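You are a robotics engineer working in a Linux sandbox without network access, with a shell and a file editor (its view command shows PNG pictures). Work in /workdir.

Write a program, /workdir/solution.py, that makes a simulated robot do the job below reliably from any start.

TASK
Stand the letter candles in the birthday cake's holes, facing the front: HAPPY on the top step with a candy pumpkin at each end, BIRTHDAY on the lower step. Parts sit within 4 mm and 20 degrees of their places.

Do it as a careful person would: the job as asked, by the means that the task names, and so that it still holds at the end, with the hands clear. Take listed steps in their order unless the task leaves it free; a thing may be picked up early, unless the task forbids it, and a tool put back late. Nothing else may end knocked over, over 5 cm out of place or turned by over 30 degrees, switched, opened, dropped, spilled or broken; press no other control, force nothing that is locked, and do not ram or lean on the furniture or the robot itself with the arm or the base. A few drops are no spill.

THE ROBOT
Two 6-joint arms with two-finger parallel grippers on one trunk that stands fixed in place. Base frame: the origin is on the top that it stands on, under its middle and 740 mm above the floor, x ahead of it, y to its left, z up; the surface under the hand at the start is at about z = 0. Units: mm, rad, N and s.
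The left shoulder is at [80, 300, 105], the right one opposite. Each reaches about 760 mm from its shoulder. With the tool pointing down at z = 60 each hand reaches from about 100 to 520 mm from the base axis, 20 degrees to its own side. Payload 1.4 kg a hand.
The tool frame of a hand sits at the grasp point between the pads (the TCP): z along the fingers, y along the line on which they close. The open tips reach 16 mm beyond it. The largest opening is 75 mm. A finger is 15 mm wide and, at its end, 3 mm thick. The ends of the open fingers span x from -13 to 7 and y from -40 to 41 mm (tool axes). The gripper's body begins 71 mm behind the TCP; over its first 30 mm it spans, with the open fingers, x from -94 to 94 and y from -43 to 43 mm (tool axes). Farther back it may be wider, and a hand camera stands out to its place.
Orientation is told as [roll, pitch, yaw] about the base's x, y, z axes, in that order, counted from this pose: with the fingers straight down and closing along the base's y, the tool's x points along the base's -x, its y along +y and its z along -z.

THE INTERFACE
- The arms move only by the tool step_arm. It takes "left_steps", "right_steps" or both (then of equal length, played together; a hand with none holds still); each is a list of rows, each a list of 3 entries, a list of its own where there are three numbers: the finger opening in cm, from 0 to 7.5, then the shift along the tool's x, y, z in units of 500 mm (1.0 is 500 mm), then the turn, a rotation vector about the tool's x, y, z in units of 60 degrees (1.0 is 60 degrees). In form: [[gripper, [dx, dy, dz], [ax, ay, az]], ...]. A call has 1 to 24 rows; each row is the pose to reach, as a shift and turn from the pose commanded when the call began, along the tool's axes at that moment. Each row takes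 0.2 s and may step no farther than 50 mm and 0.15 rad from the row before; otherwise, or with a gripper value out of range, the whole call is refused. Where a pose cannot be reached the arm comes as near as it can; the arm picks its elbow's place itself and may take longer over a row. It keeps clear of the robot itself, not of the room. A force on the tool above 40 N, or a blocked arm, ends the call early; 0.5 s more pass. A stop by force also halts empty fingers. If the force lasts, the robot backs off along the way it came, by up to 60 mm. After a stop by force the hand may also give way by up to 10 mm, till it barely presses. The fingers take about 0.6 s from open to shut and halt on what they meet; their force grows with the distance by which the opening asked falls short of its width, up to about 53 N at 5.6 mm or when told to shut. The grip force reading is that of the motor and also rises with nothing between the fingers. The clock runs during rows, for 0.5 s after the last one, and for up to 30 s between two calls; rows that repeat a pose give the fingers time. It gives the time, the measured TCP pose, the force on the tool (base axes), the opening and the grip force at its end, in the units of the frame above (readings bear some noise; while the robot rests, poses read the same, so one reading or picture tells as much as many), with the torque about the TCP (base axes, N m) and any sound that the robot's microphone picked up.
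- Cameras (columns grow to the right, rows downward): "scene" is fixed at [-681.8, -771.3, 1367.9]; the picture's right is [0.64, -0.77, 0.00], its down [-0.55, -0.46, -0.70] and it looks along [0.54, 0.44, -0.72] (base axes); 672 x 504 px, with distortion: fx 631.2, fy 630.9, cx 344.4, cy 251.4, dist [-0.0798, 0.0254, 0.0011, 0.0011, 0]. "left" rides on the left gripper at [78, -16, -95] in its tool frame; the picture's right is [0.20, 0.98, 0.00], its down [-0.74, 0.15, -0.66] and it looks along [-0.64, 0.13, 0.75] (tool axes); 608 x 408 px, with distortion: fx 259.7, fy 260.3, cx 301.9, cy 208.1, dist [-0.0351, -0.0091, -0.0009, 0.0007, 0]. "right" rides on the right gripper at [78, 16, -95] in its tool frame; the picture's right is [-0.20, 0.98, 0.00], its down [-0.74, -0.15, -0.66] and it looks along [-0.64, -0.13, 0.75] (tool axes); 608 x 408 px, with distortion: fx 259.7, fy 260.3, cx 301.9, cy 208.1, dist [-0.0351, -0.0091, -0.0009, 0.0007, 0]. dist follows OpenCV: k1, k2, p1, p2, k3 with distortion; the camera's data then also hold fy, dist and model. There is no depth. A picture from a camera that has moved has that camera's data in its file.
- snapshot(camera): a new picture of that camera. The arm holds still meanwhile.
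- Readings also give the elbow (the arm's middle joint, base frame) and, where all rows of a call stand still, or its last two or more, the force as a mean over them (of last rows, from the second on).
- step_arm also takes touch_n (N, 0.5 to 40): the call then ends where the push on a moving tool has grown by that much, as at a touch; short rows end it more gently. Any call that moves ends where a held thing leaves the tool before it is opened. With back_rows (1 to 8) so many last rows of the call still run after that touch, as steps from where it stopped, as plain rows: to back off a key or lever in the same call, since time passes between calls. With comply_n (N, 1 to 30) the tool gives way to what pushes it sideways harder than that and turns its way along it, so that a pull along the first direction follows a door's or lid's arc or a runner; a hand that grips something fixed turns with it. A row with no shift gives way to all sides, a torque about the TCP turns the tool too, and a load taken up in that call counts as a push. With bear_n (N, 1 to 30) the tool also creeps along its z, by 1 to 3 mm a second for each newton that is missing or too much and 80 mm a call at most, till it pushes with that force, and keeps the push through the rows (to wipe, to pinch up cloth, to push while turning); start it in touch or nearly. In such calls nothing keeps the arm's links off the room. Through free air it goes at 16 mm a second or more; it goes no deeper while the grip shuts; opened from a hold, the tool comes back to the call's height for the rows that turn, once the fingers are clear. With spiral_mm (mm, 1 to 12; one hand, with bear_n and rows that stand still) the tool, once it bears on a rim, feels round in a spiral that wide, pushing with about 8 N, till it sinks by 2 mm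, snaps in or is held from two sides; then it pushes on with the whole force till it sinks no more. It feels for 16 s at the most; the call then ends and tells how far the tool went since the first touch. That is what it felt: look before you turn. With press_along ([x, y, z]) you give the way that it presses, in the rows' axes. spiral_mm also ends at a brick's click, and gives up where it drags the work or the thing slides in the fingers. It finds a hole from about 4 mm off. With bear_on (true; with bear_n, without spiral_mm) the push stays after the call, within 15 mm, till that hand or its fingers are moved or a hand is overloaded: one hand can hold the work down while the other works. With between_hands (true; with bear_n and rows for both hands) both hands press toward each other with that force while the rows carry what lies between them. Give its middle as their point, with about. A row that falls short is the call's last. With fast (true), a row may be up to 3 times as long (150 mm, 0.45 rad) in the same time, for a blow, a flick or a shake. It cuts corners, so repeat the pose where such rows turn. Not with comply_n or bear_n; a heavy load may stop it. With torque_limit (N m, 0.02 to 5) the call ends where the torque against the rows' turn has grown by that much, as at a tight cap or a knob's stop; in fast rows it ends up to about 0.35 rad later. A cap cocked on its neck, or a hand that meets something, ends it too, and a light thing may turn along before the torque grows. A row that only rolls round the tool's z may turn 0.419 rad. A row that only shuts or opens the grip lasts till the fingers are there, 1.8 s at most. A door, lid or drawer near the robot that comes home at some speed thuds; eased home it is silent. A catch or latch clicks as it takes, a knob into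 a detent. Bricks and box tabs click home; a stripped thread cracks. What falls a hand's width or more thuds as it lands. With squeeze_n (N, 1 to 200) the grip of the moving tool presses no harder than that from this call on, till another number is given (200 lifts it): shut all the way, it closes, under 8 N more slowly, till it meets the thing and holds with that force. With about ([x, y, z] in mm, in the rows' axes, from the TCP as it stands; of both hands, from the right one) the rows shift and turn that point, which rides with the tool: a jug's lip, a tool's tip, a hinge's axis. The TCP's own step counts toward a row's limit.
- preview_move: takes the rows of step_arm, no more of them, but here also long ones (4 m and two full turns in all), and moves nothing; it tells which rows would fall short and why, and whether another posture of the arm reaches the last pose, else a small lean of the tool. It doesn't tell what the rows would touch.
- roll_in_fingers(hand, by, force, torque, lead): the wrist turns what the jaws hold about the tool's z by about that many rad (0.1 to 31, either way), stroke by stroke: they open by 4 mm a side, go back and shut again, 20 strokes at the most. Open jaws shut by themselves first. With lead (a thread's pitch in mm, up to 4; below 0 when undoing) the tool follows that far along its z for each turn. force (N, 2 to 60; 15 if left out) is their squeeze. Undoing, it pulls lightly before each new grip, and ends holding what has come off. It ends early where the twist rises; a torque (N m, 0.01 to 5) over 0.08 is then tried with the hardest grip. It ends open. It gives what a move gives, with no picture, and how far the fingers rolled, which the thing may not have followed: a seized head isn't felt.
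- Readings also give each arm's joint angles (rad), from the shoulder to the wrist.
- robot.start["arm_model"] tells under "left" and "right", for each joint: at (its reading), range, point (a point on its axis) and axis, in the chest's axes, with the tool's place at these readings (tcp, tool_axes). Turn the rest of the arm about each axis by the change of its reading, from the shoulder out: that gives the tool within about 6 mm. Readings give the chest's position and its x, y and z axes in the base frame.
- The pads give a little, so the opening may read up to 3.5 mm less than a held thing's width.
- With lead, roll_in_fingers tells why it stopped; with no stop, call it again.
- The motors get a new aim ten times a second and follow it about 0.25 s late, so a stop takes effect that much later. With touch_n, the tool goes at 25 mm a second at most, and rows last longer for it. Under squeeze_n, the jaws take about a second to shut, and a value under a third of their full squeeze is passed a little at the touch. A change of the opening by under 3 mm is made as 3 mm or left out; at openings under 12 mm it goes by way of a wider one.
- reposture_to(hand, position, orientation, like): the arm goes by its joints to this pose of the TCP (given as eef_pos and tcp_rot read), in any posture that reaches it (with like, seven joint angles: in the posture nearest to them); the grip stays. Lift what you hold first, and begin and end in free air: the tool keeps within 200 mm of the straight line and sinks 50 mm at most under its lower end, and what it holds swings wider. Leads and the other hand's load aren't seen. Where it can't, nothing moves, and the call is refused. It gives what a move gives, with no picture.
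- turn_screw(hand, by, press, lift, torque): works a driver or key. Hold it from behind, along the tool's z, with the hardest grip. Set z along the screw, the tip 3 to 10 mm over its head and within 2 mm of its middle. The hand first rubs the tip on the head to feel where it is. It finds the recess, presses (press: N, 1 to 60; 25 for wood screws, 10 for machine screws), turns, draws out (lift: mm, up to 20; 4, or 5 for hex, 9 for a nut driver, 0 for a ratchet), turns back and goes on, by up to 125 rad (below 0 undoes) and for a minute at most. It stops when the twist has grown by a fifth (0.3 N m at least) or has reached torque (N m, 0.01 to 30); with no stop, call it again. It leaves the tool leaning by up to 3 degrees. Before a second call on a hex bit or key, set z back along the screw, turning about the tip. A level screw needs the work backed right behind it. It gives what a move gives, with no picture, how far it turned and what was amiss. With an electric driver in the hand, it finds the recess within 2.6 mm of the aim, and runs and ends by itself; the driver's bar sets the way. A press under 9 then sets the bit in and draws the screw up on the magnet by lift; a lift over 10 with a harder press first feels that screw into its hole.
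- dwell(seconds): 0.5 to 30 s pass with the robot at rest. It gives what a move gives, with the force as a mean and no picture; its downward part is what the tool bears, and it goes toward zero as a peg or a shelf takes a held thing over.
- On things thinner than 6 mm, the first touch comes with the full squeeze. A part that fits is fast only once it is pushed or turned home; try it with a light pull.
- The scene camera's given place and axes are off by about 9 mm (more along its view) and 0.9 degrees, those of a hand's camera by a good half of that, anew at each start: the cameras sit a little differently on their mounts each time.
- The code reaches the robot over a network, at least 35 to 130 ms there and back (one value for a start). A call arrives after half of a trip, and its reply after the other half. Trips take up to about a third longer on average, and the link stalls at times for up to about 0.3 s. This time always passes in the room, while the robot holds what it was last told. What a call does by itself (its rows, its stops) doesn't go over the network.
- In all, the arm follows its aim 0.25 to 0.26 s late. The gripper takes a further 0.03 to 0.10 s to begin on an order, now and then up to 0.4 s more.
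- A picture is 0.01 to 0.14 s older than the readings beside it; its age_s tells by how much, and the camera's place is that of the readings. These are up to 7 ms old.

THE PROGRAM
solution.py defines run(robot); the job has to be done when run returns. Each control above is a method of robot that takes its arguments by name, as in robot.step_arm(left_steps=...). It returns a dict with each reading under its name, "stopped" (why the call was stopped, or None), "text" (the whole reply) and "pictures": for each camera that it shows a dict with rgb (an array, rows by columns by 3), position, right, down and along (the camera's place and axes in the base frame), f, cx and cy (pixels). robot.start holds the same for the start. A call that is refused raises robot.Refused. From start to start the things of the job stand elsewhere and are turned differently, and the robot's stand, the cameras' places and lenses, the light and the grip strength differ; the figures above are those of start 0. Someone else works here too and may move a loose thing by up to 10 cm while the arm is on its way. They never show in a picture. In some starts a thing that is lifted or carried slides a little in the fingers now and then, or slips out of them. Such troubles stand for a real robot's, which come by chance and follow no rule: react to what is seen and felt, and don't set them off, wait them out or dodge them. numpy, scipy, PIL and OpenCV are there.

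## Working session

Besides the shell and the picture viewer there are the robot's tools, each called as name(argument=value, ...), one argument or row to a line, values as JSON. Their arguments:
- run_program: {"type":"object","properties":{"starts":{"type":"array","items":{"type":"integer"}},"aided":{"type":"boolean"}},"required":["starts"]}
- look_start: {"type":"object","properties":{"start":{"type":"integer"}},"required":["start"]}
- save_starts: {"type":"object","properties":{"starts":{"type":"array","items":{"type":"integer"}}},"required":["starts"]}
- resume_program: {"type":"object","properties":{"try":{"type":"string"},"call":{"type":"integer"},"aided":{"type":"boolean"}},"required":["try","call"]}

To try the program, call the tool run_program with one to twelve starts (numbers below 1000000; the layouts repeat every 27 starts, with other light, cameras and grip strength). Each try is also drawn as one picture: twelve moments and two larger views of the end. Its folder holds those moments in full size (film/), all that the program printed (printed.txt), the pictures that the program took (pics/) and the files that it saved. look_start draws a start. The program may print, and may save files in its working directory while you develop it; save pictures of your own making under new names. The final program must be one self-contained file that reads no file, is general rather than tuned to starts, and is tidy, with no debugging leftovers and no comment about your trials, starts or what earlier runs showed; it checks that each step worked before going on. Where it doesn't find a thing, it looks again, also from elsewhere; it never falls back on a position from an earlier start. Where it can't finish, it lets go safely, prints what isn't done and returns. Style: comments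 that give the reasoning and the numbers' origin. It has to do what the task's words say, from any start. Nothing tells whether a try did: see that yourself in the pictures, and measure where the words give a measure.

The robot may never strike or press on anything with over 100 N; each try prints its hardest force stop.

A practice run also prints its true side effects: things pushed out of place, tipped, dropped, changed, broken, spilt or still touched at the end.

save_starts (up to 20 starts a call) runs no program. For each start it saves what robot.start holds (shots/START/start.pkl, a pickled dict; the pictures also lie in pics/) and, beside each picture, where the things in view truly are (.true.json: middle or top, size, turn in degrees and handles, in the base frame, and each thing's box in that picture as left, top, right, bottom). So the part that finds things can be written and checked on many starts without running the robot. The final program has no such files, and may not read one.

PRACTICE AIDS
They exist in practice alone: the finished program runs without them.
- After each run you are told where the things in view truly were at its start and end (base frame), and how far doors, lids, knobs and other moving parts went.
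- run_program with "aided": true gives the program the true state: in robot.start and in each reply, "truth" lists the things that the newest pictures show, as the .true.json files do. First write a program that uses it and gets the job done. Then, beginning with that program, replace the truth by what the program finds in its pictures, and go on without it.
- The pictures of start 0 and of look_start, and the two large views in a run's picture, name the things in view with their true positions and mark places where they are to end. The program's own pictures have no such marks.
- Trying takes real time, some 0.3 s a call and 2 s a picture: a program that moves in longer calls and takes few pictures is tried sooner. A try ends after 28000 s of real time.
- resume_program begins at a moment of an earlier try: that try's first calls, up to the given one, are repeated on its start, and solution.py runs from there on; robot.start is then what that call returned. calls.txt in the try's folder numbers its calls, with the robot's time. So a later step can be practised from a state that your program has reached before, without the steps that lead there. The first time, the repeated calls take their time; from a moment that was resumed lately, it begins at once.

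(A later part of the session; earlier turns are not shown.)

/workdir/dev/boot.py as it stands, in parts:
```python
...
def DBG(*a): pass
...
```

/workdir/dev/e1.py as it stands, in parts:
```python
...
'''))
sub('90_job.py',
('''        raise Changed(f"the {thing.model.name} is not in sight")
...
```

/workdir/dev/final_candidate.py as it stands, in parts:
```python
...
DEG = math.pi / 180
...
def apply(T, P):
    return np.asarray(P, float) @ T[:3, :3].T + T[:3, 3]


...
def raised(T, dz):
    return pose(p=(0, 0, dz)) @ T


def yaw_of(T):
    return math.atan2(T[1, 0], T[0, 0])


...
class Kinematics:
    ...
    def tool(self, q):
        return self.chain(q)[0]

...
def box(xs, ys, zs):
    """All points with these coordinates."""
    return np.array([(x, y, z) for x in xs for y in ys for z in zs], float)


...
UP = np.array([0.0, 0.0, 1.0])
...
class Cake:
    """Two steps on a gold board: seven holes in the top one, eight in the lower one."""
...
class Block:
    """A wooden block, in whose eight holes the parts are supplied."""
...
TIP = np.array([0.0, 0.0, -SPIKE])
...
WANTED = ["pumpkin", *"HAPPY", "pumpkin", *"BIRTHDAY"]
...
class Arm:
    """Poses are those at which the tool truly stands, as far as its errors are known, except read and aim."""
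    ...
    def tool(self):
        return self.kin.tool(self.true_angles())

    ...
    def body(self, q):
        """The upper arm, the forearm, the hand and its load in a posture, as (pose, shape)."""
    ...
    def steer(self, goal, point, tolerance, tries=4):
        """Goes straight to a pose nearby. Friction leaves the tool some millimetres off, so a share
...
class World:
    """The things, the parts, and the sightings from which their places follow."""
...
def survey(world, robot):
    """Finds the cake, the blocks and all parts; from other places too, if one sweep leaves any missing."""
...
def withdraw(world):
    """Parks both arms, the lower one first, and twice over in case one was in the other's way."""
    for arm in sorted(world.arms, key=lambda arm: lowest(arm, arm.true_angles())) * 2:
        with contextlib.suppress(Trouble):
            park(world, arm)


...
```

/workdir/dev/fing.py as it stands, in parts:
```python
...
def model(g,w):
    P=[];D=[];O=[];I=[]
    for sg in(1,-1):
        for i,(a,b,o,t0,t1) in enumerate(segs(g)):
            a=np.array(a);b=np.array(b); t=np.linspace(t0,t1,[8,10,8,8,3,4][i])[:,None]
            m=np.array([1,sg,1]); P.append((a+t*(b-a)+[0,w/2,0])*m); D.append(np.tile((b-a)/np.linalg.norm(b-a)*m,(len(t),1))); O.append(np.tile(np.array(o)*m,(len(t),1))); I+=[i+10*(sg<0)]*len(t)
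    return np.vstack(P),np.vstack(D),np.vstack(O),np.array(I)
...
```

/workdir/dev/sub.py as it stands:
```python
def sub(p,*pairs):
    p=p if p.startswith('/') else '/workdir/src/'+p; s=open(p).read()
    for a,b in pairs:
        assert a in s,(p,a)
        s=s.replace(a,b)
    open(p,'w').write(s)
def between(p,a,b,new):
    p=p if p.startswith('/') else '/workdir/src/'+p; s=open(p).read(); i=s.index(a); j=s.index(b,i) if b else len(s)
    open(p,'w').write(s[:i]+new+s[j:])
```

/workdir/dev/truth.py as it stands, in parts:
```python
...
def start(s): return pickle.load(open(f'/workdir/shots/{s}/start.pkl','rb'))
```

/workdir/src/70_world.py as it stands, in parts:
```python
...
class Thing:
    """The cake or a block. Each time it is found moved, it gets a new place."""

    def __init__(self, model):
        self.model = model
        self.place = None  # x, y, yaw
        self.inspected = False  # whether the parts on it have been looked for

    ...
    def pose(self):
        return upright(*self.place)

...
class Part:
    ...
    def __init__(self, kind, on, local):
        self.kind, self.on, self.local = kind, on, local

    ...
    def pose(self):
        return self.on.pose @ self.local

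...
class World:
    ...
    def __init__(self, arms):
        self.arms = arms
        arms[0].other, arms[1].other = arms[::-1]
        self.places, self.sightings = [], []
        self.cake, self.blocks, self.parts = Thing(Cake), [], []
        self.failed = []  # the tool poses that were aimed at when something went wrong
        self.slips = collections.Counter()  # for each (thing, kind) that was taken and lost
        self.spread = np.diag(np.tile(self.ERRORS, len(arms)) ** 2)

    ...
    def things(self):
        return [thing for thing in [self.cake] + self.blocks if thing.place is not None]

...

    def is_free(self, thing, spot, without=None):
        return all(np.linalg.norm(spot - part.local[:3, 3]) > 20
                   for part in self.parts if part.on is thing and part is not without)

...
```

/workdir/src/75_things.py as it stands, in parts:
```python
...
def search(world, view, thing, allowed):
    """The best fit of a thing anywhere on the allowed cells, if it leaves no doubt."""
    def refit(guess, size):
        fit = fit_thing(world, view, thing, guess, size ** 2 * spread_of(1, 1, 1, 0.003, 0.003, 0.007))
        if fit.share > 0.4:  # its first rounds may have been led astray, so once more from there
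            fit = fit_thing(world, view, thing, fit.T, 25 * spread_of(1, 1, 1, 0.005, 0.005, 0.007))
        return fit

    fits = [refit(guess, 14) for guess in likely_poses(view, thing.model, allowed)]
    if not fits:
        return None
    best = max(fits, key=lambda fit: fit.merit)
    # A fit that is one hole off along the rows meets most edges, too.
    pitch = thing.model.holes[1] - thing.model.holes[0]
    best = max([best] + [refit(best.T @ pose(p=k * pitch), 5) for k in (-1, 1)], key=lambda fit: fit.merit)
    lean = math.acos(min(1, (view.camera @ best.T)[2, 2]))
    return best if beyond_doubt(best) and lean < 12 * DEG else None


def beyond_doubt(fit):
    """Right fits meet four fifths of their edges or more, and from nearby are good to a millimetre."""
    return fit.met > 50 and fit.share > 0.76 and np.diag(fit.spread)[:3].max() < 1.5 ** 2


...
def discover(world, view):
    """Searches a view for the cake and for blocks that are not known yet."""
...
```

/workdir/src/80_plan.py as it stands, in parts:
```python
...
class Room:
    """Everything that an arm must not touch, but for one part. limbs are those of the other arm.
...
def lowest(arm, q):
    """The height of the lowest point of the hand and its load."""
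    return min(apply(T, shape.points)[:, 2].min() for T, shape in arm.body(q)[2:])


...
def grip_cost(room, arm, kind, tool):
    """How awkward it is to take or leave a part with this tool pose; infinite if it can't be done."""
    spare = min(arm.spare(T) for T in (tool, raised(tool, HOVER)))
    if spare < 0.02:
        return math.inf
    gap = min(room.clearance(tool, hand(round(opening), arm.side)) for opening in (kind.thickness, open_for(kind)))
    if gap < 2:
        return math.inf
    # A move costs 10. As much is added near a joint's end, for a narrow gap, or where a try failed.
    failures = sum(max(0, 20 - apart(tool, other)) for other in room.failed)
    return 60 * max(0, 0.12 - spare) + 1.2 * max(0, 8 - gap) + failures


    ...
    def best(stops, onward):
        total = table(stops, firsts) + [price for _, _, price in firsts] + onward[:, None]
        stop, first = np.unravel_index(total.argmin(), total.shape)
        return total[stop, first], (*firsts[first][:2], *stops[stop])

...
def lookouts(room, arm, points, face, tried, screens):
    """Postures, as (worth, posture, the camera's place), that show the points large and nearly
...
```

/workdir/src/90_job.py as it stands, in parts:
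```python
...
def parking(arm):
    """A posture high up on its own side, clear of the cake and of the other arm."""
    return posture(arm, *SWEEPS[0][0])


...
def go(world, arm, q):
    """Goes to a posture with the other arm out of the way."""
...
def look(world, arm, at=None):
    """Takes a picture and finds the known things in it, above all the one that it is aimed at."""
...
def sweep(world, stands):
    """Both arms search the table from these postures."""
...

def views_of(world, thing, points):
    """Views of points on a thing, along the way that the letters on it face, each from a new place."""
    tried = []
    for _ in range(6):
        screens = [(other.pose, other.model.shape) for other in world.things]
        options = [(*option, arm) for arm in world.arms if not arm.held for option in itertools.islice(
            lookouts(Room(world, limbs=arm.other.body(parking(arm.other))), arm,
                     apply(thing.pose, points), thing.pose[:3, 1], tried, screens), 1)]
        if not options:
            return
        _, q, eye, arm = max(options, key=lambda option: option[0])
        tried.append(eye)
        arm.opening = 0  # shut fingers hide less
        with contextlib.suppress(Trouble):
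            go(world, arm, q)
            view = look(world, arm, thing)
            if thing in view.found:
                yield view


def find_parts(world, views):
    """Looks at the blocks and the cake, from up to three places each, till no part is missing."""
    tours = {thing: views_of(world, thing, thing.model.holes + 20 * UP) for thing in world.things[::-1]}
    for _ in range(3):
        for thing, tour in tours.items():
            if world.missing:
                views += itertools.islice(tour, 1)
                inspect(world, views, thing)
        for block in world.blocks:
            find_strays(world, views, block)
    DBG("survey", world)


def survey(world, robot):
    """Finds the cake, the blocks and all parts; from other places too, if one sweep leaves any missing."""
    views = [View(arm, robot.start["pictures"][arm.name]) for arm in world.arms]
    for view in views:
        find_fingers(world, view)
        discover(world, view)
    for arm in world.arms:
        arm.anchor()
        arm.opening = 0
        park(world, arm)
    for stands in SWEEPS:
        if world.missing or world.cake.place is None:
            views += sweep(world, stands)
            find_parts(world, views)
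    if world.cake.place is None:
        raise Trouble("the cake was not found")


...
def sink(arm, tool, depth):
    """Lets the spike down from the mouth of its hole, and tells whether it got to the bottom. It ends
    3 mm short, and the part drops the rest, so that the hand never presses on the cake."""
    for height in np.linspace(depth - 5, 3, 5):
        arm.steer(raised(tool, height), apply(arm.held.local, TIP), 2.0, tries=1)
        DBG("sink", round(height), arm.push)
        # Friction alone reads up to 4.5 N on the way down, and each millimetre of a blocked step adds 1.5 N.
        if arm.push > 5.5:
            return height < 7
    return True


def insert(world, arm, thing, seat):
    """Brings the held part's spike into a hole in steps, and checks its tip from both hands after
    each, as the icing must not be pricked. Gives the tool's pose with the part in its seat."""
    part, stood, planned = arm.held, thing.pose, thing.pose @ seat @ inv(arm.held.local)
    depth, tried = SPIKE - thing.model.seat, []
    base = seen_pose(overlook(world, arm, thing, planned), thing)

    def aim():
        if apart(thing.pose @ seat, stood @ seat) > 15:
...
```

```bash
cd /workdir; cat src/77_parts.py; cat dev/sub.py
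```

```text
# --------------------------------------------------------------------------------------
# Finding the candles and the pumpkins
# --------------------------------------------------------------------------------------

def patch(image, corner, size):
    return sample(image, corner + np.indices(size[::-1]).transpose(1, 2, 0)[..., ::-1])


def resemblance(view, kind, T, reach):
    """How well a part at the pose T, give or take reach pixels, covers the pixels of its colour
    and no others (0 to 1), and the ray to its middle where it does so best."""
    shape, colour = kind.pieces[0]
    uv = view.px(apply(T, np.concatenate(shape.solids)))
    corner = np.floor(uv.min(axis=0)).astype(int) - 3
    size = np.ceil(uv.max(axis=0)).astype(int) + 4 - corner
    drawn = cv2.GaussianBlur(view.silhouette(T, shape, corner, size), (0, 0), 0.6)
    seen = patch(view.features[colour], corner - reach, size + 2 * reach)
    both = 2 * cv2.matchTemplate(seen, drawn, cv2.TM_CCORR)
    _, score, _, shift = cv2.minMaxLoc(both / (both + cv2.matchTemplate(seen, drawn, cv2.TM_SQDIFF) + 1e-6))
    return score, view.rays([view.px(apply(T, kind.middle)) + shift - reach])[0]


def onto_level(T, ray, height):
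    """Where a ray from the camera meets a level of a thing at the pose T, in the thing's frame."""
    back = inv(T)
    way = back[:3, :3] @ ray
    return back[:3, 3] + way * (height - back[2, 3]) / way[2]


def in_sight(world, view, P, but=None):
    return view.shows(P) & ~hidden(CAMERA, P, covers(world, view, but))


YAWS = np.arange(24) * 15 * DEG


def recognise(world, views, thing, spot, names):
    """Which of the named parts stands about a spot on a thing: (kind, its foot's place, the
    evidence for each yaw), or None."""
    corners = spot + box((-8, 8), (-8, 8), (5, 30))
    views = [view for view in views if thing in view.found
             and in_sight(world, view, apply(view.pose_of(thing), corners)).all()]
    views = sorted(views, key=lambda view: np.linalg.norm(apply(view.pose_of(thing), spot)))[:4]
    best, most = None, 0.0
    for kind in map(KINDS.get, names):
        evidence, places, top = np.zeros(len(YAWS)), [], 0.0
        for view in views:
            T = view.pose_of(thing)
            middle = apply(T, spot + kind.middle)
            scale = view.focal[0] / middle[2]  # pixels to the millimetre
            reach = round(16 * scale)  # a part may stand beside its hole
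            around = patch(view.features[kind.pieces[0][1]], view.px(middle) - 2 * reach, np.array([4 * reach] * 2))
            if around.sum() < 120 * scale ** 2:  # the thinnest letter covers twice that many square mm
                continue
            yaws = YAWS[:1 if kind is Pumpkin else 12 if kind.symmetric else 24]
            scores, rays = zip(*[resemblance(view, kind, T @ pose(rot([0, 0, yaw]), spot), reach) for yaw in yaws])
            foot = onto_level(T, rays[np.argmax(scores)], spot[2] + kind.middle[2]) - kind.middle
            if max(scores) > 0.7 and np.linalg.norm(foot - spot) < 20 and world.is_free(thing, foot):
                evidence += scale * np.maximum(np.resize(scores, len(YAWS)) - 0.5, 0)
                top = max(top, *scores)
                places.append(foot)
        if top > 0.78 and evidence.max() > most:
            best, most = (kind, np.median(places, axis=0), evidence), evidence.max()
    return best


def likeliest_yaw(evidence, front=0.0):
    """The peak of the evidence, between the steps of YAWS. Of two equal ones, that nearer to front."""
    k = (evidence * (1 + 0.02 * np.sign(np.cos(YAWS - front)))).argmax()
    before, top, after = evidence[[k - 1, k, (k + 1) % len(YAWS)]]
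    return YAWS[k] + 7.5 * DEG * np.clip((before - after) / (before - 2 * top + after - 1e-9), -1, 1)


def inspect(world, views, thing):
    """Adds the missing parts that stand in a thing's holes."""
    found = [(hole, recognise(world, views, thing, thing.seat(hole)[:3, 3], world.missing))
             for hole in world.free_holes(thing)]
    found = [(hole, *result) for hole, result in found if result]
    # Letters on one block mostly face one way. That settles those that look alike from both sides.
    common = sum((evidence - np.roll(evidence, 12) for _, _, _, evidence in found), np.zeros(len(YAWS)))
    for hole, kind, foot, evidence in sorted(found, key=lambda result: -result[3].max()):
        if kind.name in world.missing:
            seat = thing.seat(hole, likeliest_yaw(evidence, np.angle(common @ np.exp(1j * YAWS))))
            beside = np.linalg.norm(foot - seat[:3, 3]) > 6
            world.parts.append(Part(kind, thing, pose(seat[:3, :3], foot) if beside else seat))
    thing.inspected = True


def find_strays(world, views, block):
    """Adds the missing parts that stand anywhere else on a block."""
    for spot in box(range(-105, 106, 21), range(-63, 64, 21), [Block.holes[0, 2]]):
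        result = world.is_free(block, spot) and recognise(world, views, block, spot, world.missing)
        if result:
            kind, foot, evidence = result
            world.parts.append(Part(kind, block, pose(rot([0, 0, likeliest_yaw(evidence)]), foot)))


def part_edges(view, T, pieces, others):
    """The edges that show of a part at the pose T. pieces are its (shape, colour)."""
    eye, groups = inv(T)[:3, 3], []
    for shape, colour in pieces:
        group = shape.creases(eye) if shape is FOOT else shape.outline(eye, 2 * np.linalg.norm(eye) / view.focal[0])
        own = [(T, other) for other, _ in pieces if other is not shape]
        P = apply(T, group[0])
        groups.append(select(group + (colour,), ~hidden(CAMERA, P, others, 0.3) & ~hidden(CAMERA, P, own, -0.1)))
    return groups


def confirm(world, view, part, turn=8 * DEG):
    """Checks that a standing part is where it is thought to be, and refines its pose.
    turn is how far its yaw may be off."""
    kind, T, others = part.kind, view.pose_of(part.on), covers(world, view, part)
    play = 1.0 if part.hole is not None and part.on in view.found else 4.0
    spread = spread_of(play, play, 1.5, 1.5 * DEG, 1.5 * DEG, 1e-4 if kind is Pumpkin else turn)
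    fits = [Fit(view, T @ part.local @ upright(0, 0, yaw), spread,
                lambda guess: part_edges(view, guess, kind.pieces, others))
            for yaw in [0] + [math.pi] * (not kind.symmetric)]
    overlaps = [resemblance(view, kind, fit.T, 2)[0] if fit.met else 0.0 for fit in fits]
    # Seen edge on, a letter and its mirror image match about as well, so edges and area must agree.
    mirrored = int(fits[-1].merit > fits[0].merit + 30 and overlaps[-1] > overlaps[0] + 0.01)
    fit, overlap = fits[mirrored], overlaps[mirrored]
    DBG("confirm", view, part, fit, mirrored)
    # Yellow and brown make weak edges against the wood, but still fill their outline.
    if fit.met < 12 or fit.share < (0.35 if overlap > 0.75 else 0.55):
        return False
    part.local = inv(T) @ fit.T
    return True


def bell(offsets, spread):
    """The normal density, up to a factor, of offsets (... x n) with the covariance spread."""
    return np.exp(-0.5 * np.sum(offsets @ np.linalg.inv(spread) * offsets, axis=-1))


PADS = np.array([0.0, 0.0, 10.0])  # their middle, in the tool frame
STEPS = np.arange(-19, 19.1, 0.5)  # mm; a letter's top lies 19 mm over the pads' middle
GRID = np.stack(np.meshgrid(STEPS, STEPS), -1).astype(np.float32)


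class Hold:
    """The odds for how a part sits in the fingers. The flat pads let it turn about their middle and
    shift between them, and nothing else. The hand's own camera sees it edge on, which leaves
    the turn open; the other hand's camera sees its face, but small. Together they settle it."""

    TURNS = np.arange(-33, 33.1, 1.5) * DEG

    def __init__(self, part):
        self.part, self.taken = part, part.local
        self.odds = self.around(2 * DEG, 2.0)  # how well a part's pose is known when it is taken

    def around(self, turn, shift, down=0.0):
        odds = np.multiply.outer(bell(self.TURNS[:, None], spread_of(turn)),
                                 bell(GRID - (0, down), spread_of(shift, shift)))
        return odds / odds.sum()

    def local(self, turn, x=0.0, z=0.0):
        return pose(rot([0, turn, 0]), PADS + (x, 0, z)) @ pose(p=-PADS) @ self.taken

    def matches(self, world, view, tool):
        """For each turn and each shift of GRID across the line of sight, how many pixels of the
        part's edges lie on edges of the picture. Also the shift that a move of the tool makes."""
        kind, foot = self.part.kind, self.taken[:3, 3]
        pieces = kind.pieces + [(pale, None) for pale in kind.pale]
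        others = covers(world, view, self.part) + [(tool, gripper(round(kind.thickness)))]
        scale = view.focal[0] / apply(tool, foot)[2]
        edges = {colour: -2.5 * np.dstack(np.gradient(view.features[colour])[::-1]) if colour else view.grain
                 for _, colour in pieces}  # each is 1 on a sharp edge
        table = np.zeros(self.odds.shape)
        for turn, scores in zip(self.TURNS, table):
            T = tool @ self.local(turn)
            for P, along, outward, colour in part_edges(view, T, pieces, others):
                if len(P):
                    uv, J, across = view.normals(T, P, along, outward)
                    length = np.minimum(np.linalg.norm(np.einsum("nij,nj->ni", J[..., :3], along), axis=1), 1.5)
                    if not colour:
                        across = np.c_[across[:, 0] ** 2 - across[:, 1] ** 2, 2 * across.prod(axis=1)]
                    seen = sample(edges[colour], uv[:, None] + scale * GRID.reshape(-1, 2))
                    # An edge that isn't there counts a fifth against.
                    met = np.einsum("nsk,nk->s", seen, length[:, None] * across).reshape(scores.shape)
                    scores += met - 0.2 * length.sum()
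        return table, view.motion(tool, foot[None])[1][0, :, :3] / scale

    def weigh(self, table, J, spread):
        """Takes in a view's table of matches, given the covariance of the tool's place in that view."""
        kernel = bell(GRID, J @ spread @ J.T + spread_of(0.3, 0.3))
        at = (GRID @ J[:, [0, 2]].T - STEPS[0]) * 2
        likelihood = np.exp(table - table.max())
        for odds, layer in zip(self.odds, likelihood):
            odds *= np.maximum(sample(cv2.filter2D(layer, -1, kernel), at), 0) + 1e-7
        self.odds /= self.odds.sum()

    def update(self, world, own, side, tool, spread):
        """Takes in a view from each hand. tool is the tool's pose in the second, spread the covariance
        of its place. Sets the part's pose in the fingers, and gives how far the tool is truly off
        that place (in its own axes), and how far the spike's tip may be from where it seems."""
        # It may have slid meanwhile: mostly a little, at times nearly out of the fingers.
        self.odds = 0.96 * self.odds + 0.03 * self.around(20 * DEG, 3.5) + 0.01 * self.around(10 * DEG, 5.0, 12.0)
        # Points along an edge err together, so each counts for less than one unit of log odds.
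        table, J = self.matches(world, own, inv(own.arm.mount))
        self.weigh(table / 2, J, spread_of(0.5, 0.5, 0.5))
        table, J = self.matches(world, side, tool)
        table /= 1.2
        self.weigh(table, J, spread)

        turns = self.odds.sum(axis=(1, 2))
        near = np.abs(self.TURNS - self.TURNS[ndimage.uniform_filter1d(turns, 3).argmax()]) < 5 * DEG
        turn = np.average(self.TURNS[near], weights=turns[near])
        shift = np.average(GRID.reshape(-1, 2), axis=0, weights=self.odds[near].sum(axis=0).ravel())
        self.part.local = self.local(turn, *shift)
        left, seen = GRID - J[:, [0, 2]] @ shift, J @ spread @ J.T + spread_of(0.3, 0.3)
        layer = table[np.abs(self.TURNS - turn).argmin()]
        weights = np.exp(layer - layer.max()) * bell(left, seen) + 1e-12
        left = np.average(left.reshape(-1, 2), axis=0, weights=weights.ravel())
        doubt = np.linalg.norm(self.part.kind.middle - TIP) / 2 * math.sqrt(turns @ (self.TURNS - turn) ** 2)
        DBG("hold", turn, shift, doubt, left)
        return spread @ J.T @ np.linalg.solve(seen, left), doubt


def sight(world, own, side, thing):
    """From a view of each hand: the thing's pose as the carrying arm has to take it for its next
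    short move, and how far the spike's tip may be from where it seems."""
    guess, spread = world.expect(own, thing.place)
    # The watcher vouches that the thing stands in its place, so here even a few edges are of use.
    near, far = own.found.get(thing) or fit_thing(world, own, thing, guess, spread + LOOSE), side.found[thing]
    here, first = (near.T, near.spread) if near.share > 0.5 else (guess, spread + LOOSE)
    tool = inv(own.arm.mount @ here)  # in the thing's frame
    lever = adjoint(inv(tool @ pose(p=own.arm.hold.taken[:3, 3])))[:3]
    spread = lever @ (first + far.spread) @ lever.T + np.eye(3)  # and 1 mm for the camera's mount
    off, doubt = own.arm.hold.update(world, own, side, far.T @ tool, spread)
    return own.camera @ inv(own.arm.mount) @ pose(p=-off) @ inv(tool), doubt
def sub(p,*pairs):
    p=p if p.startswith('/') else '/workdir/src/'+p; s=open(p).read()
    for a,b in pairs:
        assert a in s,(p,a)
        s=s.replace(a,b)
    open(p,'w').write(s)
def between(p,a,b,new):
    p=p if p.startswith('/') else '/workdir/src/'+p; s=open(p).read(); i=s.index(a); j=s.index(b,i) if b else len(s)
    open(p,'w').write(s[:i]+new+s[j:])
```

```bash
cd /workdir; cp -r src src_old28; cd dev; python - <<'EOF'
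from sub import *
sub('75_things.py',
('''    """The best fit of a thing anywhere on the allowed cells, if it leaves no doubt."""''',
 '''    """The best fit of a thing anywhere on the allowed cells, if it leaves no doubt. Else, for a thing
    that is not known yet, it may still serve as a hint where to look."""'''),
('''    lean = math.acos(min(1, (view.camera @ best.T)[2, 2]))
    return best if beyond_doubt(best) and lean < 12 * DEG else None
''','''    T = view.camera @ best.T
    if beyond_doubt(best) and T[2, 2] > math.cos(12 * DEG):
        return best
    if thing.place is None and best.met > 30:
        world.hints.append((best.merit, Thing(thing.model, np.r_[T[:2, 3], yaw_of(T)])))
    return None
'''))
sub('70_world.py',
('''    def __init__(self, model):
        self.model = model
        self.place = None  # x, y, yaw
''','''    def __init__(self, model, place=None):
        self.model = model
        self.place = place  # x, y, yaw
'''),
('''        self.failed = []  # the tool''','''        self.hints = []  # (merit, thing) of sightings that left doubt
        self.failed = []  # the tool'''),
('''    def is_free(self, thing''','''    def lacks(self, model):
        """Whether the cake is still to be found; or a block, as those known can't hold all the parts."""
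        return self.cake.place is None if model is Cake else len(self.blocks) * len(Block.holes) < len(WANTED)

    def is_free(self, thing'''))
between('90_job.py','def views_of','def find_parts','''def tour(world, thing, points, floor=0.0):
    """Views of points on a thing, along the way that the letters on it face, each from a new place
    with the hand higher than floor."""
    def best_lookout(arm):
        room = Room(world, limbs=arm.other.body(parking(arm.other)))
        screens = [(other.pose, other.model.shape) for other in world.things]
        options = lookouts(room, arm, apply(thing.pose, points), thing.pose[:3, 1], tried, screens)
        return next(((*option, arm) for option in options if lowest(arm, option[1]) > floor), None)

    tried = []
    for _ in range(6):
        options = list(filter(None, [best_lookout(arm) for arm in world.arms if not arm.held]))
        if not options:
            return
        _, q, eye, arm = max(options, key=lambda option: option[0])
        tried.append(eye)
        arm.opening = 0  # shut fingers hide less
        with contextlib.suppress(Trouble):
            go(world, arm, q)
            yield look(world, arm, thing)


def views_of(world, thing, points):
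    """Those views of a tour in which the thing is found."""
    return (view for view in tour(world, thing, points) if thing in view.found)


def follow_hints(world):
    """Where a picture showed a lacking thing but left doubt (glare, or too little of it), looks again
    from up to four places. The hand stays high, since not all that stands there is known."""
    views, followed = [], []
    hints, world.hints = sorted(world.hints, key=lambda pair: -pair[0]), []
    for _, hint in hints:
        anew = all(np.linalg.norm(hint.place[:2] - other.place[:2]) > 170 for other in world.things + followed)
        if anew and world.lacks(hint.model) and len(followed) < 3:
            followed.append(hint)
            DBG("hint", hint.model.name, hint.place)
            outline = hint.model.shape.points
            corners = box(*zip(outline.min(axis=0), outline.max(axis=0)))
            for view in itertools.islice(tour(world, hint, corners, Cake.height), 4):
                views.append(view)
                discover(world, view)
                if not world.lacks(hint.model):
                    break
    return views


''')
sub('90_job.py',
('''    tours = {thing: views_of(world, thing, thing.model.holes + 20 * UP) for thing in world.things[::-1]}
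    for _ in range(3):
        for thing, tour in tours.items():
            if world.missing:
                views += itertools.islice(tour, 1)
''','''    tours = {thing: views_of(world, thing, thing.model.holes + 20 * UP) for thing in world.things[::-1]}
    for _ in range(3):
        for thing in tours:
            if world.missing:
                views += itertools.islice(tours[thing], 1)
'''),
('''            views += sweep(world, stands)
''','''            views += sweep(world, stands) + follow_hints(world)
'''))
between('90_job.py','    for height in np.linspace(depth - 5, 3, 5):','def insert','''    tip = apply(arm.held.local, TIP)

    def height():
        return apply(arm.tool(), tip)[2] - apply(tool, tip)[2]

    for goal in np.linspace(min(depth - 5, height() - 3), 3, 5):
        arm.steer(raised(tool, goal), tip, 2.0, tries=1)
        DBG("sink", round(goal), arm.push, round(height(), 1))
        # Friction alone reads up to 4.5 N on the way down, and each millimetre of a blocked step adds 1.5 N.
        # A joint that breaks loose may also jerk the tip out again, and then it would come down on the rim.
        if arm.push > 5.5 or height() > depth - 1:
            break
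    return height() < 6.5


''')
sub('80_plan.py',
('''    # A move costs 10. As much is added near a joint's end, for a narrow gap, or where a try failed.
''','''    # A move costs 10. As much is added near a joint's end, for a narrow gap, at full stretch (where
    # friction makes the tool jerk by 5 mm), or where a try failed.
    stretch = np.linalg.norm(tool[:2, 3] - arm.kin.base)
'''),
('''1.2 * max(0, 8 - gap) + failures''','''1.2 * max(0, 8 - gap) + 0.15 * max(0, stretch - 470) + failures'''))
EOF
grep -n "self.base" ../src/*.py; grep -n "^def box" -A4 ../src/*.py; cat wrap.py; cat build.sh; python rp.py 028_start141 1286 | tail -8
```

```text
../src/10_geom.py:136:        self.base = point[0, :2]
../src/10_geom.py:137:        self.offset = np.linalg.norm(point[1, :2] - self.base)
../src/10_geom.py:156:        dx, dy = wrist[:2] - self.base
../src/10_geom.py:162:        dx, dy = wrist[:2] - self.base
../src/10_geom.py:189:        base = np.r_[self.base, 0]
../src/20_solid.py:67:def box(xs, ys, zs):
../src/20_solid.py-68-    """All points with these coordinates."""
../src/20_solid.py-69-    return np.array([(x, y, z) for x in xs for y in ys for z in zs], float)
../src/20_solid.py-70-
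../src/20_solid.py-71-


# ---- development wrapper
import pickle as _pickle, traceback as _tb, time as _time
class _Rec:
    def __init__(s,r): s._r=r; s.start=r.start; s.log=[('start',{},s._strip(r.start))]
    def _strip(s,r):
        r=dict(r); r['pictures']={k:{a:b for a,b in v.items() if a!='rgb'} for k,v in (r.get('pictures') or {}).items()}; return r
    def __getattr__(s,n):
        f=getattr(s._r,n)
        def g(**k):
            try: r=f(**k)
            except Exception as e:
                s.log.append((n,k,'refused '+str(e))); raise
            s.log.append((n,k,s._strip(r))); return r
        return g if n!='Refused' else f
_run=run
def run(robot):
    global REC
    REC=_Rec(robot); t=_time.time()
    try: _run(REC)
    except Exception: print(_tb.format_exc())
    finally:
        _pickle.dump(REC.log,open('log.pkl','wb')); _pickle.dump(_NOTES,open('notes.pkl','wb')); print('calls',len(REC.log),'real',round(_time.time()-t),'cpu',round(_time.process_time()),'peak MB',__import__('resource').getrusage(0).ru_maxrss//1024); print(' '*2600)
cd /workdir; cat src/*.py dev/dbg.py $@ dev/wrap.py > solution.py; python -m pyflakes solution.py 2>/dev/null | head; python -c "import ast;ast.parse(open('solution.py').read())"
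[1271] sink 12 3.6 10.5
[1272] sink 10 2.8 10.5
[1273] sink 8 3.2 8.7
[1274] sink 5 2.8 4.7
[1275] sink 3 2.1 4.1
[1283] look right cake:71/86@372,-86,-89
    confirm D 104/113 [ 0.3 -1.5  1.5] [ 0.5 -2.2  4.4]
[1283] MOVE hole 13 A cost 36.4 left tilt 32 cake [ 85. -44.  62.] 6
```

```bash
cd /workdir; cat > dev/only_survey.py <<'EOF'

_sweep=sweep; _bd=beyond_doubt; _doubt=[True]; _search=search
def search(world,view,thing,allowed):
    global beyond_doubt
    force=_doubt[0] and thing.place is None and (thing.model is Block or _doubt[1])
    beyond_doubt=(lambda fit:False) if force else _bd
    try: return _search(world,view,thing,allowed)
    finally: beyond_doubt=_bd
def sweep(world,stands):
    v=_sweep(world,stands); _doubt[0]=False
    print('hints',[(m,h.model.name,h.place[:2].round()) for m,h in sorted(world.hints,key=lambda p:-p[0])]); return v
def run(robot):
    _doubt.append(int(robot.start['left_eef_pos'][2]*10)%2==0); print('force cake',_doubt[1])
    world = World([Arm(robot, name) for name in ("left", "right")])
    survey(world,robot); withdraw(world); print('missing',world.missing)
EOF
sh dev/build.sh dev/only_survey.py
```

```text
(no output)
```

run_program(
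  starts=[153,141,19,24,4,12,8,15],
)

```text
start 153: the program ran to its end; ended at 146 s after 46 calls; force stops 0; side effects: none; picture: runs/029_start153/film.png
truly, at the start (base frame, mm): birthday cake middle [223.0, -14.0, 52.0], turned -90.0 degrees; candy pumpkin middle [315.0, 300.0, 31.0], turned -79.0 degrees; letter h candle middle [206.0, -305.0, 37.0], turned -102.0 degrees; letter p candle middle [282.0, -366.0, 37.0], turned -97.0 degrees; letter p candle middle [238.0, 240.0, 37.0], turned -76.0 degrees; letter y candle middle [289.0, -254.0, 37.0], turned -86.0 degrees; candy pumpkin middle [199.0, -417.0, 31.0], turned -102.0 degrees; letter b candle middle [235.0, 296.0, 37.0], turned -83.0 degrees; letter i candle middle [279.0, -422.0, 37.0], turned -97.0 degrees; letter r candle middle [311.0, 356.0, 37.0], turned -76.0 degrees; letter t candle middle [209.0, -249.0, 37.0], turned -86.0 degrees; letter h candle middle [286.0, -310.0, 37.0], turned -102.0 degrees; letter d candle middle [232.0, 351.0, 37.0], turned -83.0 degrees; letter a candle middle [318.0, 245.0, 37.0], turned -90.0 degrees; letter y candle middle [308.0, 412.0, 37.0], turned -76.0 degrees; topper block middle [244.0, -336.0, 14.0], turned -93.0 degrees
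truly, at the end (base frame, mm): birthday cake middle [223.0, -14.0, 52.0], turned -90.0 degrees; candy pumpkin middle [315.0, 300.0, 31.0], turned -79.0 degrees; letter h candle middle [206.0, -305.0, 37.0], turned -102.0 degrees; letter a candle middle [228.0, 407.0, 37.0], turned -83.0 degrees; letter p candle middle [282.0, -366.0, 37.0], turned -97.0 degrees; letter p candle middle [238.0, 240.0, 37.0], turned -76.0 degrees; letter y candle middle [289.0, -254.0, 37.0], turned -86.0 degrees; candy pumpkin middle [199.0, -417.0, 31.0], turned -102.0 degrees; letter b candle middle [235.0, 296.0, 37.0], turned -83.0 degrees; letter i candle middle [279.0, -422.0, 37.0], turned -97.0 degrees; letter r candle middle [311.0, 356.0, 37.0], turned -76.0 degrees; letter t candle middle [209.0, -249.0, 37.0], turned -86.0 degrees; letter h candle middle [286.0, -310.0, 37.0], turned -102.0 degrees; letter d candle middle [232.0, 351.0, 37.0], turned -83.0 degrees; letter a candle middle [318.0, 245.0, 37.0], turned -90.0 degrees; letter y candle middle [308.0, 412.0, 37.0], turned -76.0 degrees

start 141: the program ran to its end; ended at 136 s after 44 calls; force stops 0; side effects: none; picture: runs/029_start141/film.png
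truly, at the start (base frame, mm): birthday cake middle [367.0, -82.0, 52.0], turned -88.0 degrees; candy pumpkin middle [430.0, 259.0, 31.0], turned -65.0 degrees; letter h candle middle [378.0, -385.0, 37.0], turned -99.0 degrees; letter a candle middle [320.0, 341.0, 37.0], turned -69.0 degrees; letter p candle middle [458.0, -441.0, 37.0], turned -94.0 degrees; letter p candle middle [371.0, 181.0, 37.0], turned -62.0 degrees; letter y candle middle [458.0, -329.0, 37.0], turned -83.0 degrees; candy pumpkin middle [378.0, -497.0, 31.0], turned -99.0 degrees; letter b candle middle [354.0, 235.0, 37.0], turned -69.0 degrees; letter i candle middle [458.0, -497.0, 37.0], turned -94.0 degrees; letter r candle middle [413.0, 312.0, 37.0], turned -62.0 degrees; letter t candle middle [378.0, -329.0, 37.0], turned -83.0 degrees; letter h candle middle [458.0, -385.0, 37.0], turned -99.0 degrees; letter d candle middle [337.0, 288.0, 37.0], turned -69.0 degrees; letter a candle middle [447.0, 206.0, 37.0], turned -76.0 degrees; letter y candle middle [396.0, 366.0, 37.0], turned -62.0 degrees
truly, at the end (base frame, mm): birthday cake middle [367.0, -82.0, 52.0], turned -88.0 degrees; candy pumpkin middle [430.0, 259.0, 31.0], turned -65.0 degrees; letter h candle middle [378.0, -385.0, 37.0], turned -99.0 degrees; letter a candle middle [320.0, 341.0, 37.0], turned -69.0 degrees; letter p candle middle [458.0, -441.0, 37.0], turned -94.0 degrees; letter p candle middle [371.0, 181.0, 37.0], turned -62.0 degrees; letter y candle middle [458.0, -329.0, 37.0], turned -83.0 degrees; candy pumpkin middle [378.0, -497.0, 31.0], turned -99.0 degrees; letter b candle middle [354.0, 235.0, 37.0], turned -69.0 degrees; letter i candle middle [458.0, -497.0, 37.0], turned -94.0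 degrees; letter r candle middle [413.0, 312.0, 37.0], turned -62.0 degrees; letter t candle middle [378.0, -329.0, 37.0], turned -83.0 degrees; letter h candle middle [458.0, -385.0, 37.0], turned -99.0 degrees; letter d candle middle [337.0, 288.0, 37.0], turned -69.0 degrees; letter a candle middle [447.0, 206.0, 37.0], turned -76.0 degrees; letter y candle middle [396.0, 366.0, 37.0], turned -62.0 degrees

start 19: the program ran to its end; ended at 132 s after 40 calls; force stops 0; side effects: none; picture: runs/029_start19/film.png
truly, at the start (base frame, mm): birthday cake middle [319.0, -20.0, 52.0], turned -85.0 degrees; candy pumpkin middle [436.0, 292.0, 31.0], turned -70.0 degrees; letter h candle middle [358.0, -322.0, 37.0], turned -133.0 degrees; letter a candle middle [333.0, 383.0, 37.0], turned -74.0 degrees; letter p candle middle [393.0, -413.0, 37.0], turned -128.0 degrees; letter p candle middle [370.0, 219.0, 37.0], turned -67.0 degrees; letter y candle middle [456.0, -320.0, 37.0], turned -117.0 degrees; candy pumpkin middle [295.0, -414.0, 31.0], turned -133.0 degrees; letter b candle middle [358.0, 274.0, 37.0], turned -74.0 degrees; letter i candle middle [362.0, -459.0, 37.0], turned -128.0 degrees; letter r candle middle [423.0, 346.0, 37.0], turned -67.0 degrees; letter t candle middle [390.0, -275.0, 37.0], turned -117.0 degrees; letter h candle middle [424.0, -367.0, 37.0], turned -133.0 degrees; letter d candle middle [345.0, 328.0, 37.0], turned -74.0 degrees; letter a candle middle [448.0, 237.0, 37.0], turned -81.0 degrees; letter y candle middle [411.0, 401.0, 37.0], turned -67.0 degrees
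truly, at the end (base frame, mm): birthday cake middle [319.0, -20.0, 52.0], turned -85.0 degrees; candy pumpkin middle [436.0, 292.0, 31.0], turned -70.0 degrees; letter h candle middle [358.0, -322.0, 37.0], turned -133.0 degrees; letter a candle middle [333.0, 383.0, 37.0], turned -74.0 degrees; letter p candle middle [393.0, -413.0, 37.0], turned -128.0 degrees; letter p candle middle [370.0, 219.0, 37.0], turned -67.0 degrees; letter y candle middle [456.0, -320.0, 37.0], turned -117.0 degrees; candy pumpkin middle [295.0, -414.0, 31.0], turned -133.0 degrees; letter b candle middle [358.0, 274.0, 37.0], turned -74.0 degrees; letter i candle middle [362.0, -459.0, 37.0], turned -128.0 degrees; letter r candle middle [423.0, 346.0, 37.0], turned -67.0 degrees; letter t candle middle [390.0, -275.0, 37.0], turned -117.0 degrees; letter h candle middle [424.0, -367.0, 37.0], turned -133.0 degrees; letter d candle middle [345.0, 328.0, 37.0], turned -74.0 degrees; letter a candle middle [448.0, 237.0, 37.0], turned -81.0 degrees; letter y candle middle [411.0, 401.0, 37.0], turned -67.0 degrees

start 24: the program ran to its end; ended at 216 s after 57 calls; force stops 0; side effects: none; picture: runs/029_start24/film.png
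truly, at the start (base frame, mm): birthday cake middle [279.0, -25.0, 52.0], turned -91.0 degrees; candy pumpkin middle [380.0, 308.0, 31.0], turned -64.0 degrees; letter h candle middle [299.0, -328.0, 37.0], turned -82.0 degrees; letter a candle middle [268.0, 387.0, 37.0], turned -68.0 degrees; letter p candle middle [392.0, -357.0, 37.0], turned -77.0 degrees; letter p candle middle [323.0, 229.0, 37.0], turned -61.0 degrees; letter y candle middle [359.0, -250.0, 37.0], turned -66.0 degrees; candy pumpkin middle [332.0, -435.0, 31.0], turned -82.0 degrees; letter b candle middle [304.0, 281.0, 37.0], turned -68.0 degrees; letter i candle middle [409.0, -411.0, 37.0], turned -77.0 degrees; letter r candle middle [362.0, 361.0, 37.0], turned -61.0 degrees; letter t candle middle [282.0, -274.0, 37.0], turned -66.0 degrees; letter h candle middle [375.0, -304.0, 37.0], turned -82.0 degrees; letter d candle middle [286.0, 334.0, 37.0], turned -68.0 degrees; letter a candle middle [398.0, 255.0, 37.0], turned -75.0 degrees; letter y candle middle [343.0, 413.0, 37.0], turned -61.0 degrees
truly, at the end (base frame, mm): birthday cake middle [279.0, -25.0, 52.0], turned -91.0 degrees; candy pumpkin middle [380.0, 308.0, 31.0], turned -64.0 degrees; letter h candle middle [299.0, -328.0, 37.0], turned -82.0 degrees; letter a candle middle [268.0, 387.0, 37.0], turned -68.0 degrees; letter p candle middle [392.0, -357.0, 37.0], turned -77.0 degrees; letter p candle middle [323.0, 229.0, 37.0], turned -61.0 degrees; letter y candle middle [359.0, -250.0, 37.0], turned -66.0 degrees; candy pumpkin middle [332.0, -435.0, 31.0], turned -82.0 degrees; letter b candle middle [304.0, 281.0, 37.0], turned -68.0 degrees; letter i candle middle [409.0, -411.0, 37.0], turned -77.0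 degrees; letter r candle middle [362.0, 361.0, 37.0], turned -61.0 degrees; letter t candle middle [282.0, -274.0, 37.0], turned -66.0 degrees; letter h candle middle [375.0, -304.0, 37.0], turned -82.0 degrees; letter d candle middle [286.0, 334.0, 37.0], turned -68.0 degrees; letter a candle middle [398.0, 255.0, 37.0], turned -75.0 degrees; letter y candle middle [343.0, 413.0, 37.0], turned -61.0 degrees

start 4: the program ran to its end; ended at 133 s after 41 calls; force stops 0; side effects: none; picture: runs/029_start4/film.png
truly, at the start (base frame, mm): birthday cake middle [327.0, 21.0, 52.0], turned 90.0 degrees; candy pumpkin middle [425.0, 349.0, 31.0], turned -66.0 degrees; letter h candle middle [351.0, -273.0, 37.0], turned -107.0 degrees; letter a candle middle [316.0, 433.0, 37.0], turned -70.0 degrees; letter p candle middle [422.0, -340.0, 37.0], turned -102.0 degrees; letter p candle middle [365.0, 272.0, 37.0], turned -63.0 degrees; letter y candle middle [438.0, -230.0, 37.0], turned -91.0 degrees; candy pumpkin middle [334.0, -384.0, 31.0], turned -107.0 degrees; letter b candle middle [349.0, 326.0, 37.0], turned -70.0 degrees; letter i candle middle [414.0, -396.0, 37.0], turned -102.0 degrees; letter r candle middle [409.0, 403.0, 37.0], turned -63.0 degrees; letter t candle middle [359.0, -218.0, 37.0], turned -91.0 degrees; letter h candle middle [430.0, -285.0, 37.0], turned -107.0 degrees; letter d candle middle [332.0, 380.0, 37.0], turned -70.0 degrees; letter a candle middle [441.0, 295.0, 37.0], turned -77.0 degrees; letter y candle middle [393.0, 456.0, 37.0], turned -63.0 degrees
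truly, at the end (base frame, mm): birthday cake middle [327.0, 21.0, 52.0], turned 90.0 degrees; candy pumpkin middle [425.0, 349.0, 31.0], turned -66.0 degrees; letter h candle middle [351.0, -273.0, 37.0], turned -107.0 degrees; letter a candle middle [316.0, 433.0, 37.0], turned -70.0 degrees; letter p candle middle [422.0, -340.0, 37.0], turned -102.0 degrees; letter p candle middle [365.0, 272.0, 37.0], turned -63.0 degrees; candy pumpkin middle [334.0, -384.0, 31.0], turned -107.0 degrees; letter b candle middle [349.0, 326.0, 37.0], turned -70.0 degrees; letter i candle middle [414.0, -396.0, 37.0], turned -102.0 degrees; letter r candle middle [409.0, 403.0, 37.0], turned -63.0 degrees; letter t candle middle [359.0, -218.0, 37.0], turned -91.0 degrees; letter h candle middle [430.0, -285.0, 37.0], turned -107.0 degrees; letter d candle middle [332.0, 380.0, 37.0], turned -70.0 degrees; letter a candle middle [441.0, 295.0, 37.0], turned -77.0 degrees; letter y candle middle [393.0, 456.0, 37.0], turned -63.0 degrees; candle block middle [379.0, 364.0, 14.0], turned -73.0 degrees

start 12: the program ran to its end; ended at 193 s after 55 calls; force stops 0; side effects: none; picture: runs/029_start12/film.png
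truly, at the start (base frame, mm): birthday cake middle [178.0, 25.0, 52.0], turned -90.0 degrees; candy pumpkin middle [255.0, 350.0, 31.0], turned -77.0 degrees; letter h candle middle [189.0, -284.0, 37.0], turned -82.0 degrees; letter a candle middle [163.0, 452.0, 37.0], turned -81.0 degrees; letter p candle middle [281.0, -314.0, 37.0], turned -77.0 degrees; letter p candle middle [182.0, 285.0, 37.0], turned -74.0 degrees; letter y candle middle [249.0, -207.0, 37.0], turned -66.0 degrees; candy pumpkin middle [221.0, -391.0, 31.0], turned -82.0 degrees; letter b candle middle [176.0, 341.0, 37.0], turned -81.0 degrees; letter i candle middle [297.0, -368.0, 37.0], turned -77.0 degrees; letter r candle middle [249.0, 405.0, 37.0], turned -74.0 degrees; letter t candle middle [173.0, -230.0, 37.0], turned -66.0 degrees; letter h candle middle [265.0, -261.0, 37.0], turned -82.0 degrees; letter d candle middle [169.0, 397.0, 37.0], turned -81.0 degrees; letter a candle middle [261.0, 294.0, 37.0], turned -88.0 degrees; letter y candle middle [243.0, 461.0, 37.0], turned -74.0 degrees
truly, at the end (base frame, mm): birthday cake middle [178.0, 25.0, 52.0], turned -90.0 degrees; candy pumpkin middle [255.0, 350.0, 31.0], turned -77.0 degrees; letter h candle middle [189.0, -284.0, 37.0], turned -82.0 degrees; letter a candle middle [163.0, 452.0, 37.0], turned -81.0 degrees; letter p candle middle [281.0, -314.0, 37.0], turned -77.0 degrees; letter p candle middle [182.0, 285.0, 37.0], turned -74.0 degrees; letter y candle middle [249.0, -207.0, 37.0], turned -66.0 degrees; candy pumpkin middle [221.0, -391.0, 31.0], turned -82.0 degrees; letter b candle middle [176.0, 341.0, 37.0], turned -81.0 degrees; letter i candle middle [297.0, -368.0, 37.0], turned -77.0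 degrees; letter r candle middle [249.0, 405.0, 37.0], turned -74.0 degrees; letter t candle middle [173.0, -230.0, 37.0], turned -66.0 degrees; letter h candle middle [265.0, -261.0, 37.0], turned -82.0 degrees; letter d candle middle [169.0, 397.0, 37.0], turned -81.0 degrees; letter a candle middle [261.0, 294.0, 37.0], turned -88.0 degrees; letter y candle middle [243.0, 461.0, 37.0], turned -74.0 degrees

start 8: the program ran to its end; ended at 121 s after 41 calls; force stops 0; side effects: none; picture: runs/029_start8/film.png
truly, at the start (base frame, mm): birthday cake middle [326.0, 50.0, 52.0], turned -16.0 degrees; candy pumpkin middle [424.0, 325.0, 31.0], turned -71.0 degrees; letter h candle middle [338.0, -297.0, 37.0], turned -83.0 degrees; letter a candle middle [323.0, 418.0, 37.0], turned -75.0 degrees; letter p candle middle [431.0, -329.0, 37.0], turned -78.0 degrees; letter p candle middle [357.0, 254.0, 37.0], turned -68.0 degrees; letter y candle middle [400.0, -221.0, 37.0], turned -67.0 degrees; candy pumpkin middle [369.0, -405.0, 31.0], turned -83.0 degrees; letter b candle middle [346.0, 308.0, 37.0], turned -75.0 degrees; letter i candle middle [446.0, -383.0, 37.0], turned -78.0 degrees; letter r candle middle [413.0, 380.0, 37.0], turned -68.0 degrees; letter t candle middle [323.0, -243.0, 37.0], turned -67.0 degrees; letter h candle middle [415.0, -275.0, 37.0], turned -83.0 degrees; letter d candle middle [335.0, 363.0, 37.0], turned -75.0 degrees; letter a candle middle [436.0, 270.0, 37.0], turned -82.0 degrees; letter y candle middle [401.0, 434.0, 37.0], turned -68.0 degrees
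truly, at the end (base frame, mm): birthday cake middle [326.0, 50.0, 52.0], turned -16.0 degrees; candy pumpkin middle [424.0, 325.0, 31.0], turned -71.0 degrees; letter h candle middle [338.0, -297.0, 37.0], turned -83.0 degrees; letter a candle middle [323.0, 418.0, 37.0], turned -75.0 degrees; letter p candle middle [431.0, -329.0, 37.0], turned -78.0 degrees; letter p candle middle [357.0, 254.0, 37.0], turned -68.0 degrees; letter y candle middle [400.0, -221.0, 37.0], turned -67.0 degrees; candy pumpkin middle [369.0, -405.0, 31.0], turned -83.0 degrees; letter b candle middle [346.0, 308.0, 37.0], turned -75.0 degrees; letter i candle middle [446.0, -383.0, 37.0], turned -78.0 degrees; letter r candle middle [413.0, 380.0, 37.0], turned -68.0 degrees; letter t candle middle [323.0, -243.0, 37.0], turned -67.0 degrees; letter h candle middle [415.0, -275.0, 37.0], turned -83.0 degrees; letter d candle middle [335.0, 363.0, 37.0], turned -75.0 degrees; letter a candle middle [436.0, 270.0, 37.0], turned -82.0 degrees; letter y candle middle [401.0, 434.0, 37.0], turned -68.0 degrees

start 15: the program ran to its end; ended at 127 s after 39 calls; force stops 0; side effects: none; picture: runs/029_start15/film.png
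truly, at the start (base frame, mm): birthday cake middle [281.0, 8.0, 52.0], turned -180.0 degrees; candy pumpkin middle [356.0, 308.0, 31.0], turned -84.0 degrees; letter h candle middle [283.0, -301.0, 37.0], turned -79.0 degrees; letter a candle middle [277.0, 421.0, 37.0], turned -88.0 degrees; letter p candle middle [377.0, -325.0, 37.0], turned -74.0 degrees; letter p candle middle [275.0, 253.0, 37.0], turned -81.0 degrees; letter y candle middle [338.0, -220.0, 37.0], turned -63.0 degrees; candy pumpkin middle [321.0, -406.0, 31.0], turned -79.0 degrees; letter b candle middle [276.0, 309.0, 37.0], turned -88.0 degrees; letter i candle middle [396.0, -378.0, 37.0], turned -74.0 degrees; letter r candle middle [357.0, 364.0, 37.0], turned -81.0 degrees; letter t candle middle [263.0, -248.0, 37.0], turned -63.0 degrees; letter h candle middle [358.0, -273.0, 37.0], turned -79.0 degrees; letter d candle middle [277.0, 365.0, 37.0], turned -88.0 degrees; letter a candle middle [355.0, 252.0, 37.0], turned -95.0 degrees; letter y candle middle [357.0, 420.0, 37.0], turned -81.0 degrees
truly, at the end (base frame, mm): birthday cake middle [281.0, 8.0, 52.0], turned -180.0 degrees; candy pumpkin middle [356.0, 308.0, 31.0], turned -84.0 degrees; letter h candle middle [283.0, -301.0, 37.0], turned -79.0 degrees; letter a candle middle [277.0, 421.0, 37.0], turned -88.0 degrees; letter p candle middle [377.0, -325.0, 37.0], turned -74.0 degrees; letter p candle middle [275.0, 253.0, 37.0], turned -81.0 degrees; letter y candle middle [338.0, -220.0, 37.0], turned -63.0 degrees; candy pumpkin middle [321.0, -406.0, 31.0], turned -79.0 degrees; letter b candle middle [276.0, 309.0, 37.0], turned -88.0 degrees; letter i candle middle [396.0, -378.0, 37.0], turned -74.0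 degrees; letter r candle middle [357.0, 364.0, 37.0], turned -81.0 degrees; letter t candle middle [263.0, -248.0, 37.0], turned -63.0 degrees; letter h candle middle [358.0, -273.0, 37.0], turned -79.0 degrees; letter d candle middle [277.0, 365.0, 37.0], turned -88.0 degrees; letter a candle middle [355.0, 252.0, 37.0], turned -95.0 degrees; letter y candle middle [357.0, 420.0, 37.0], turned -81.0 degrees
```

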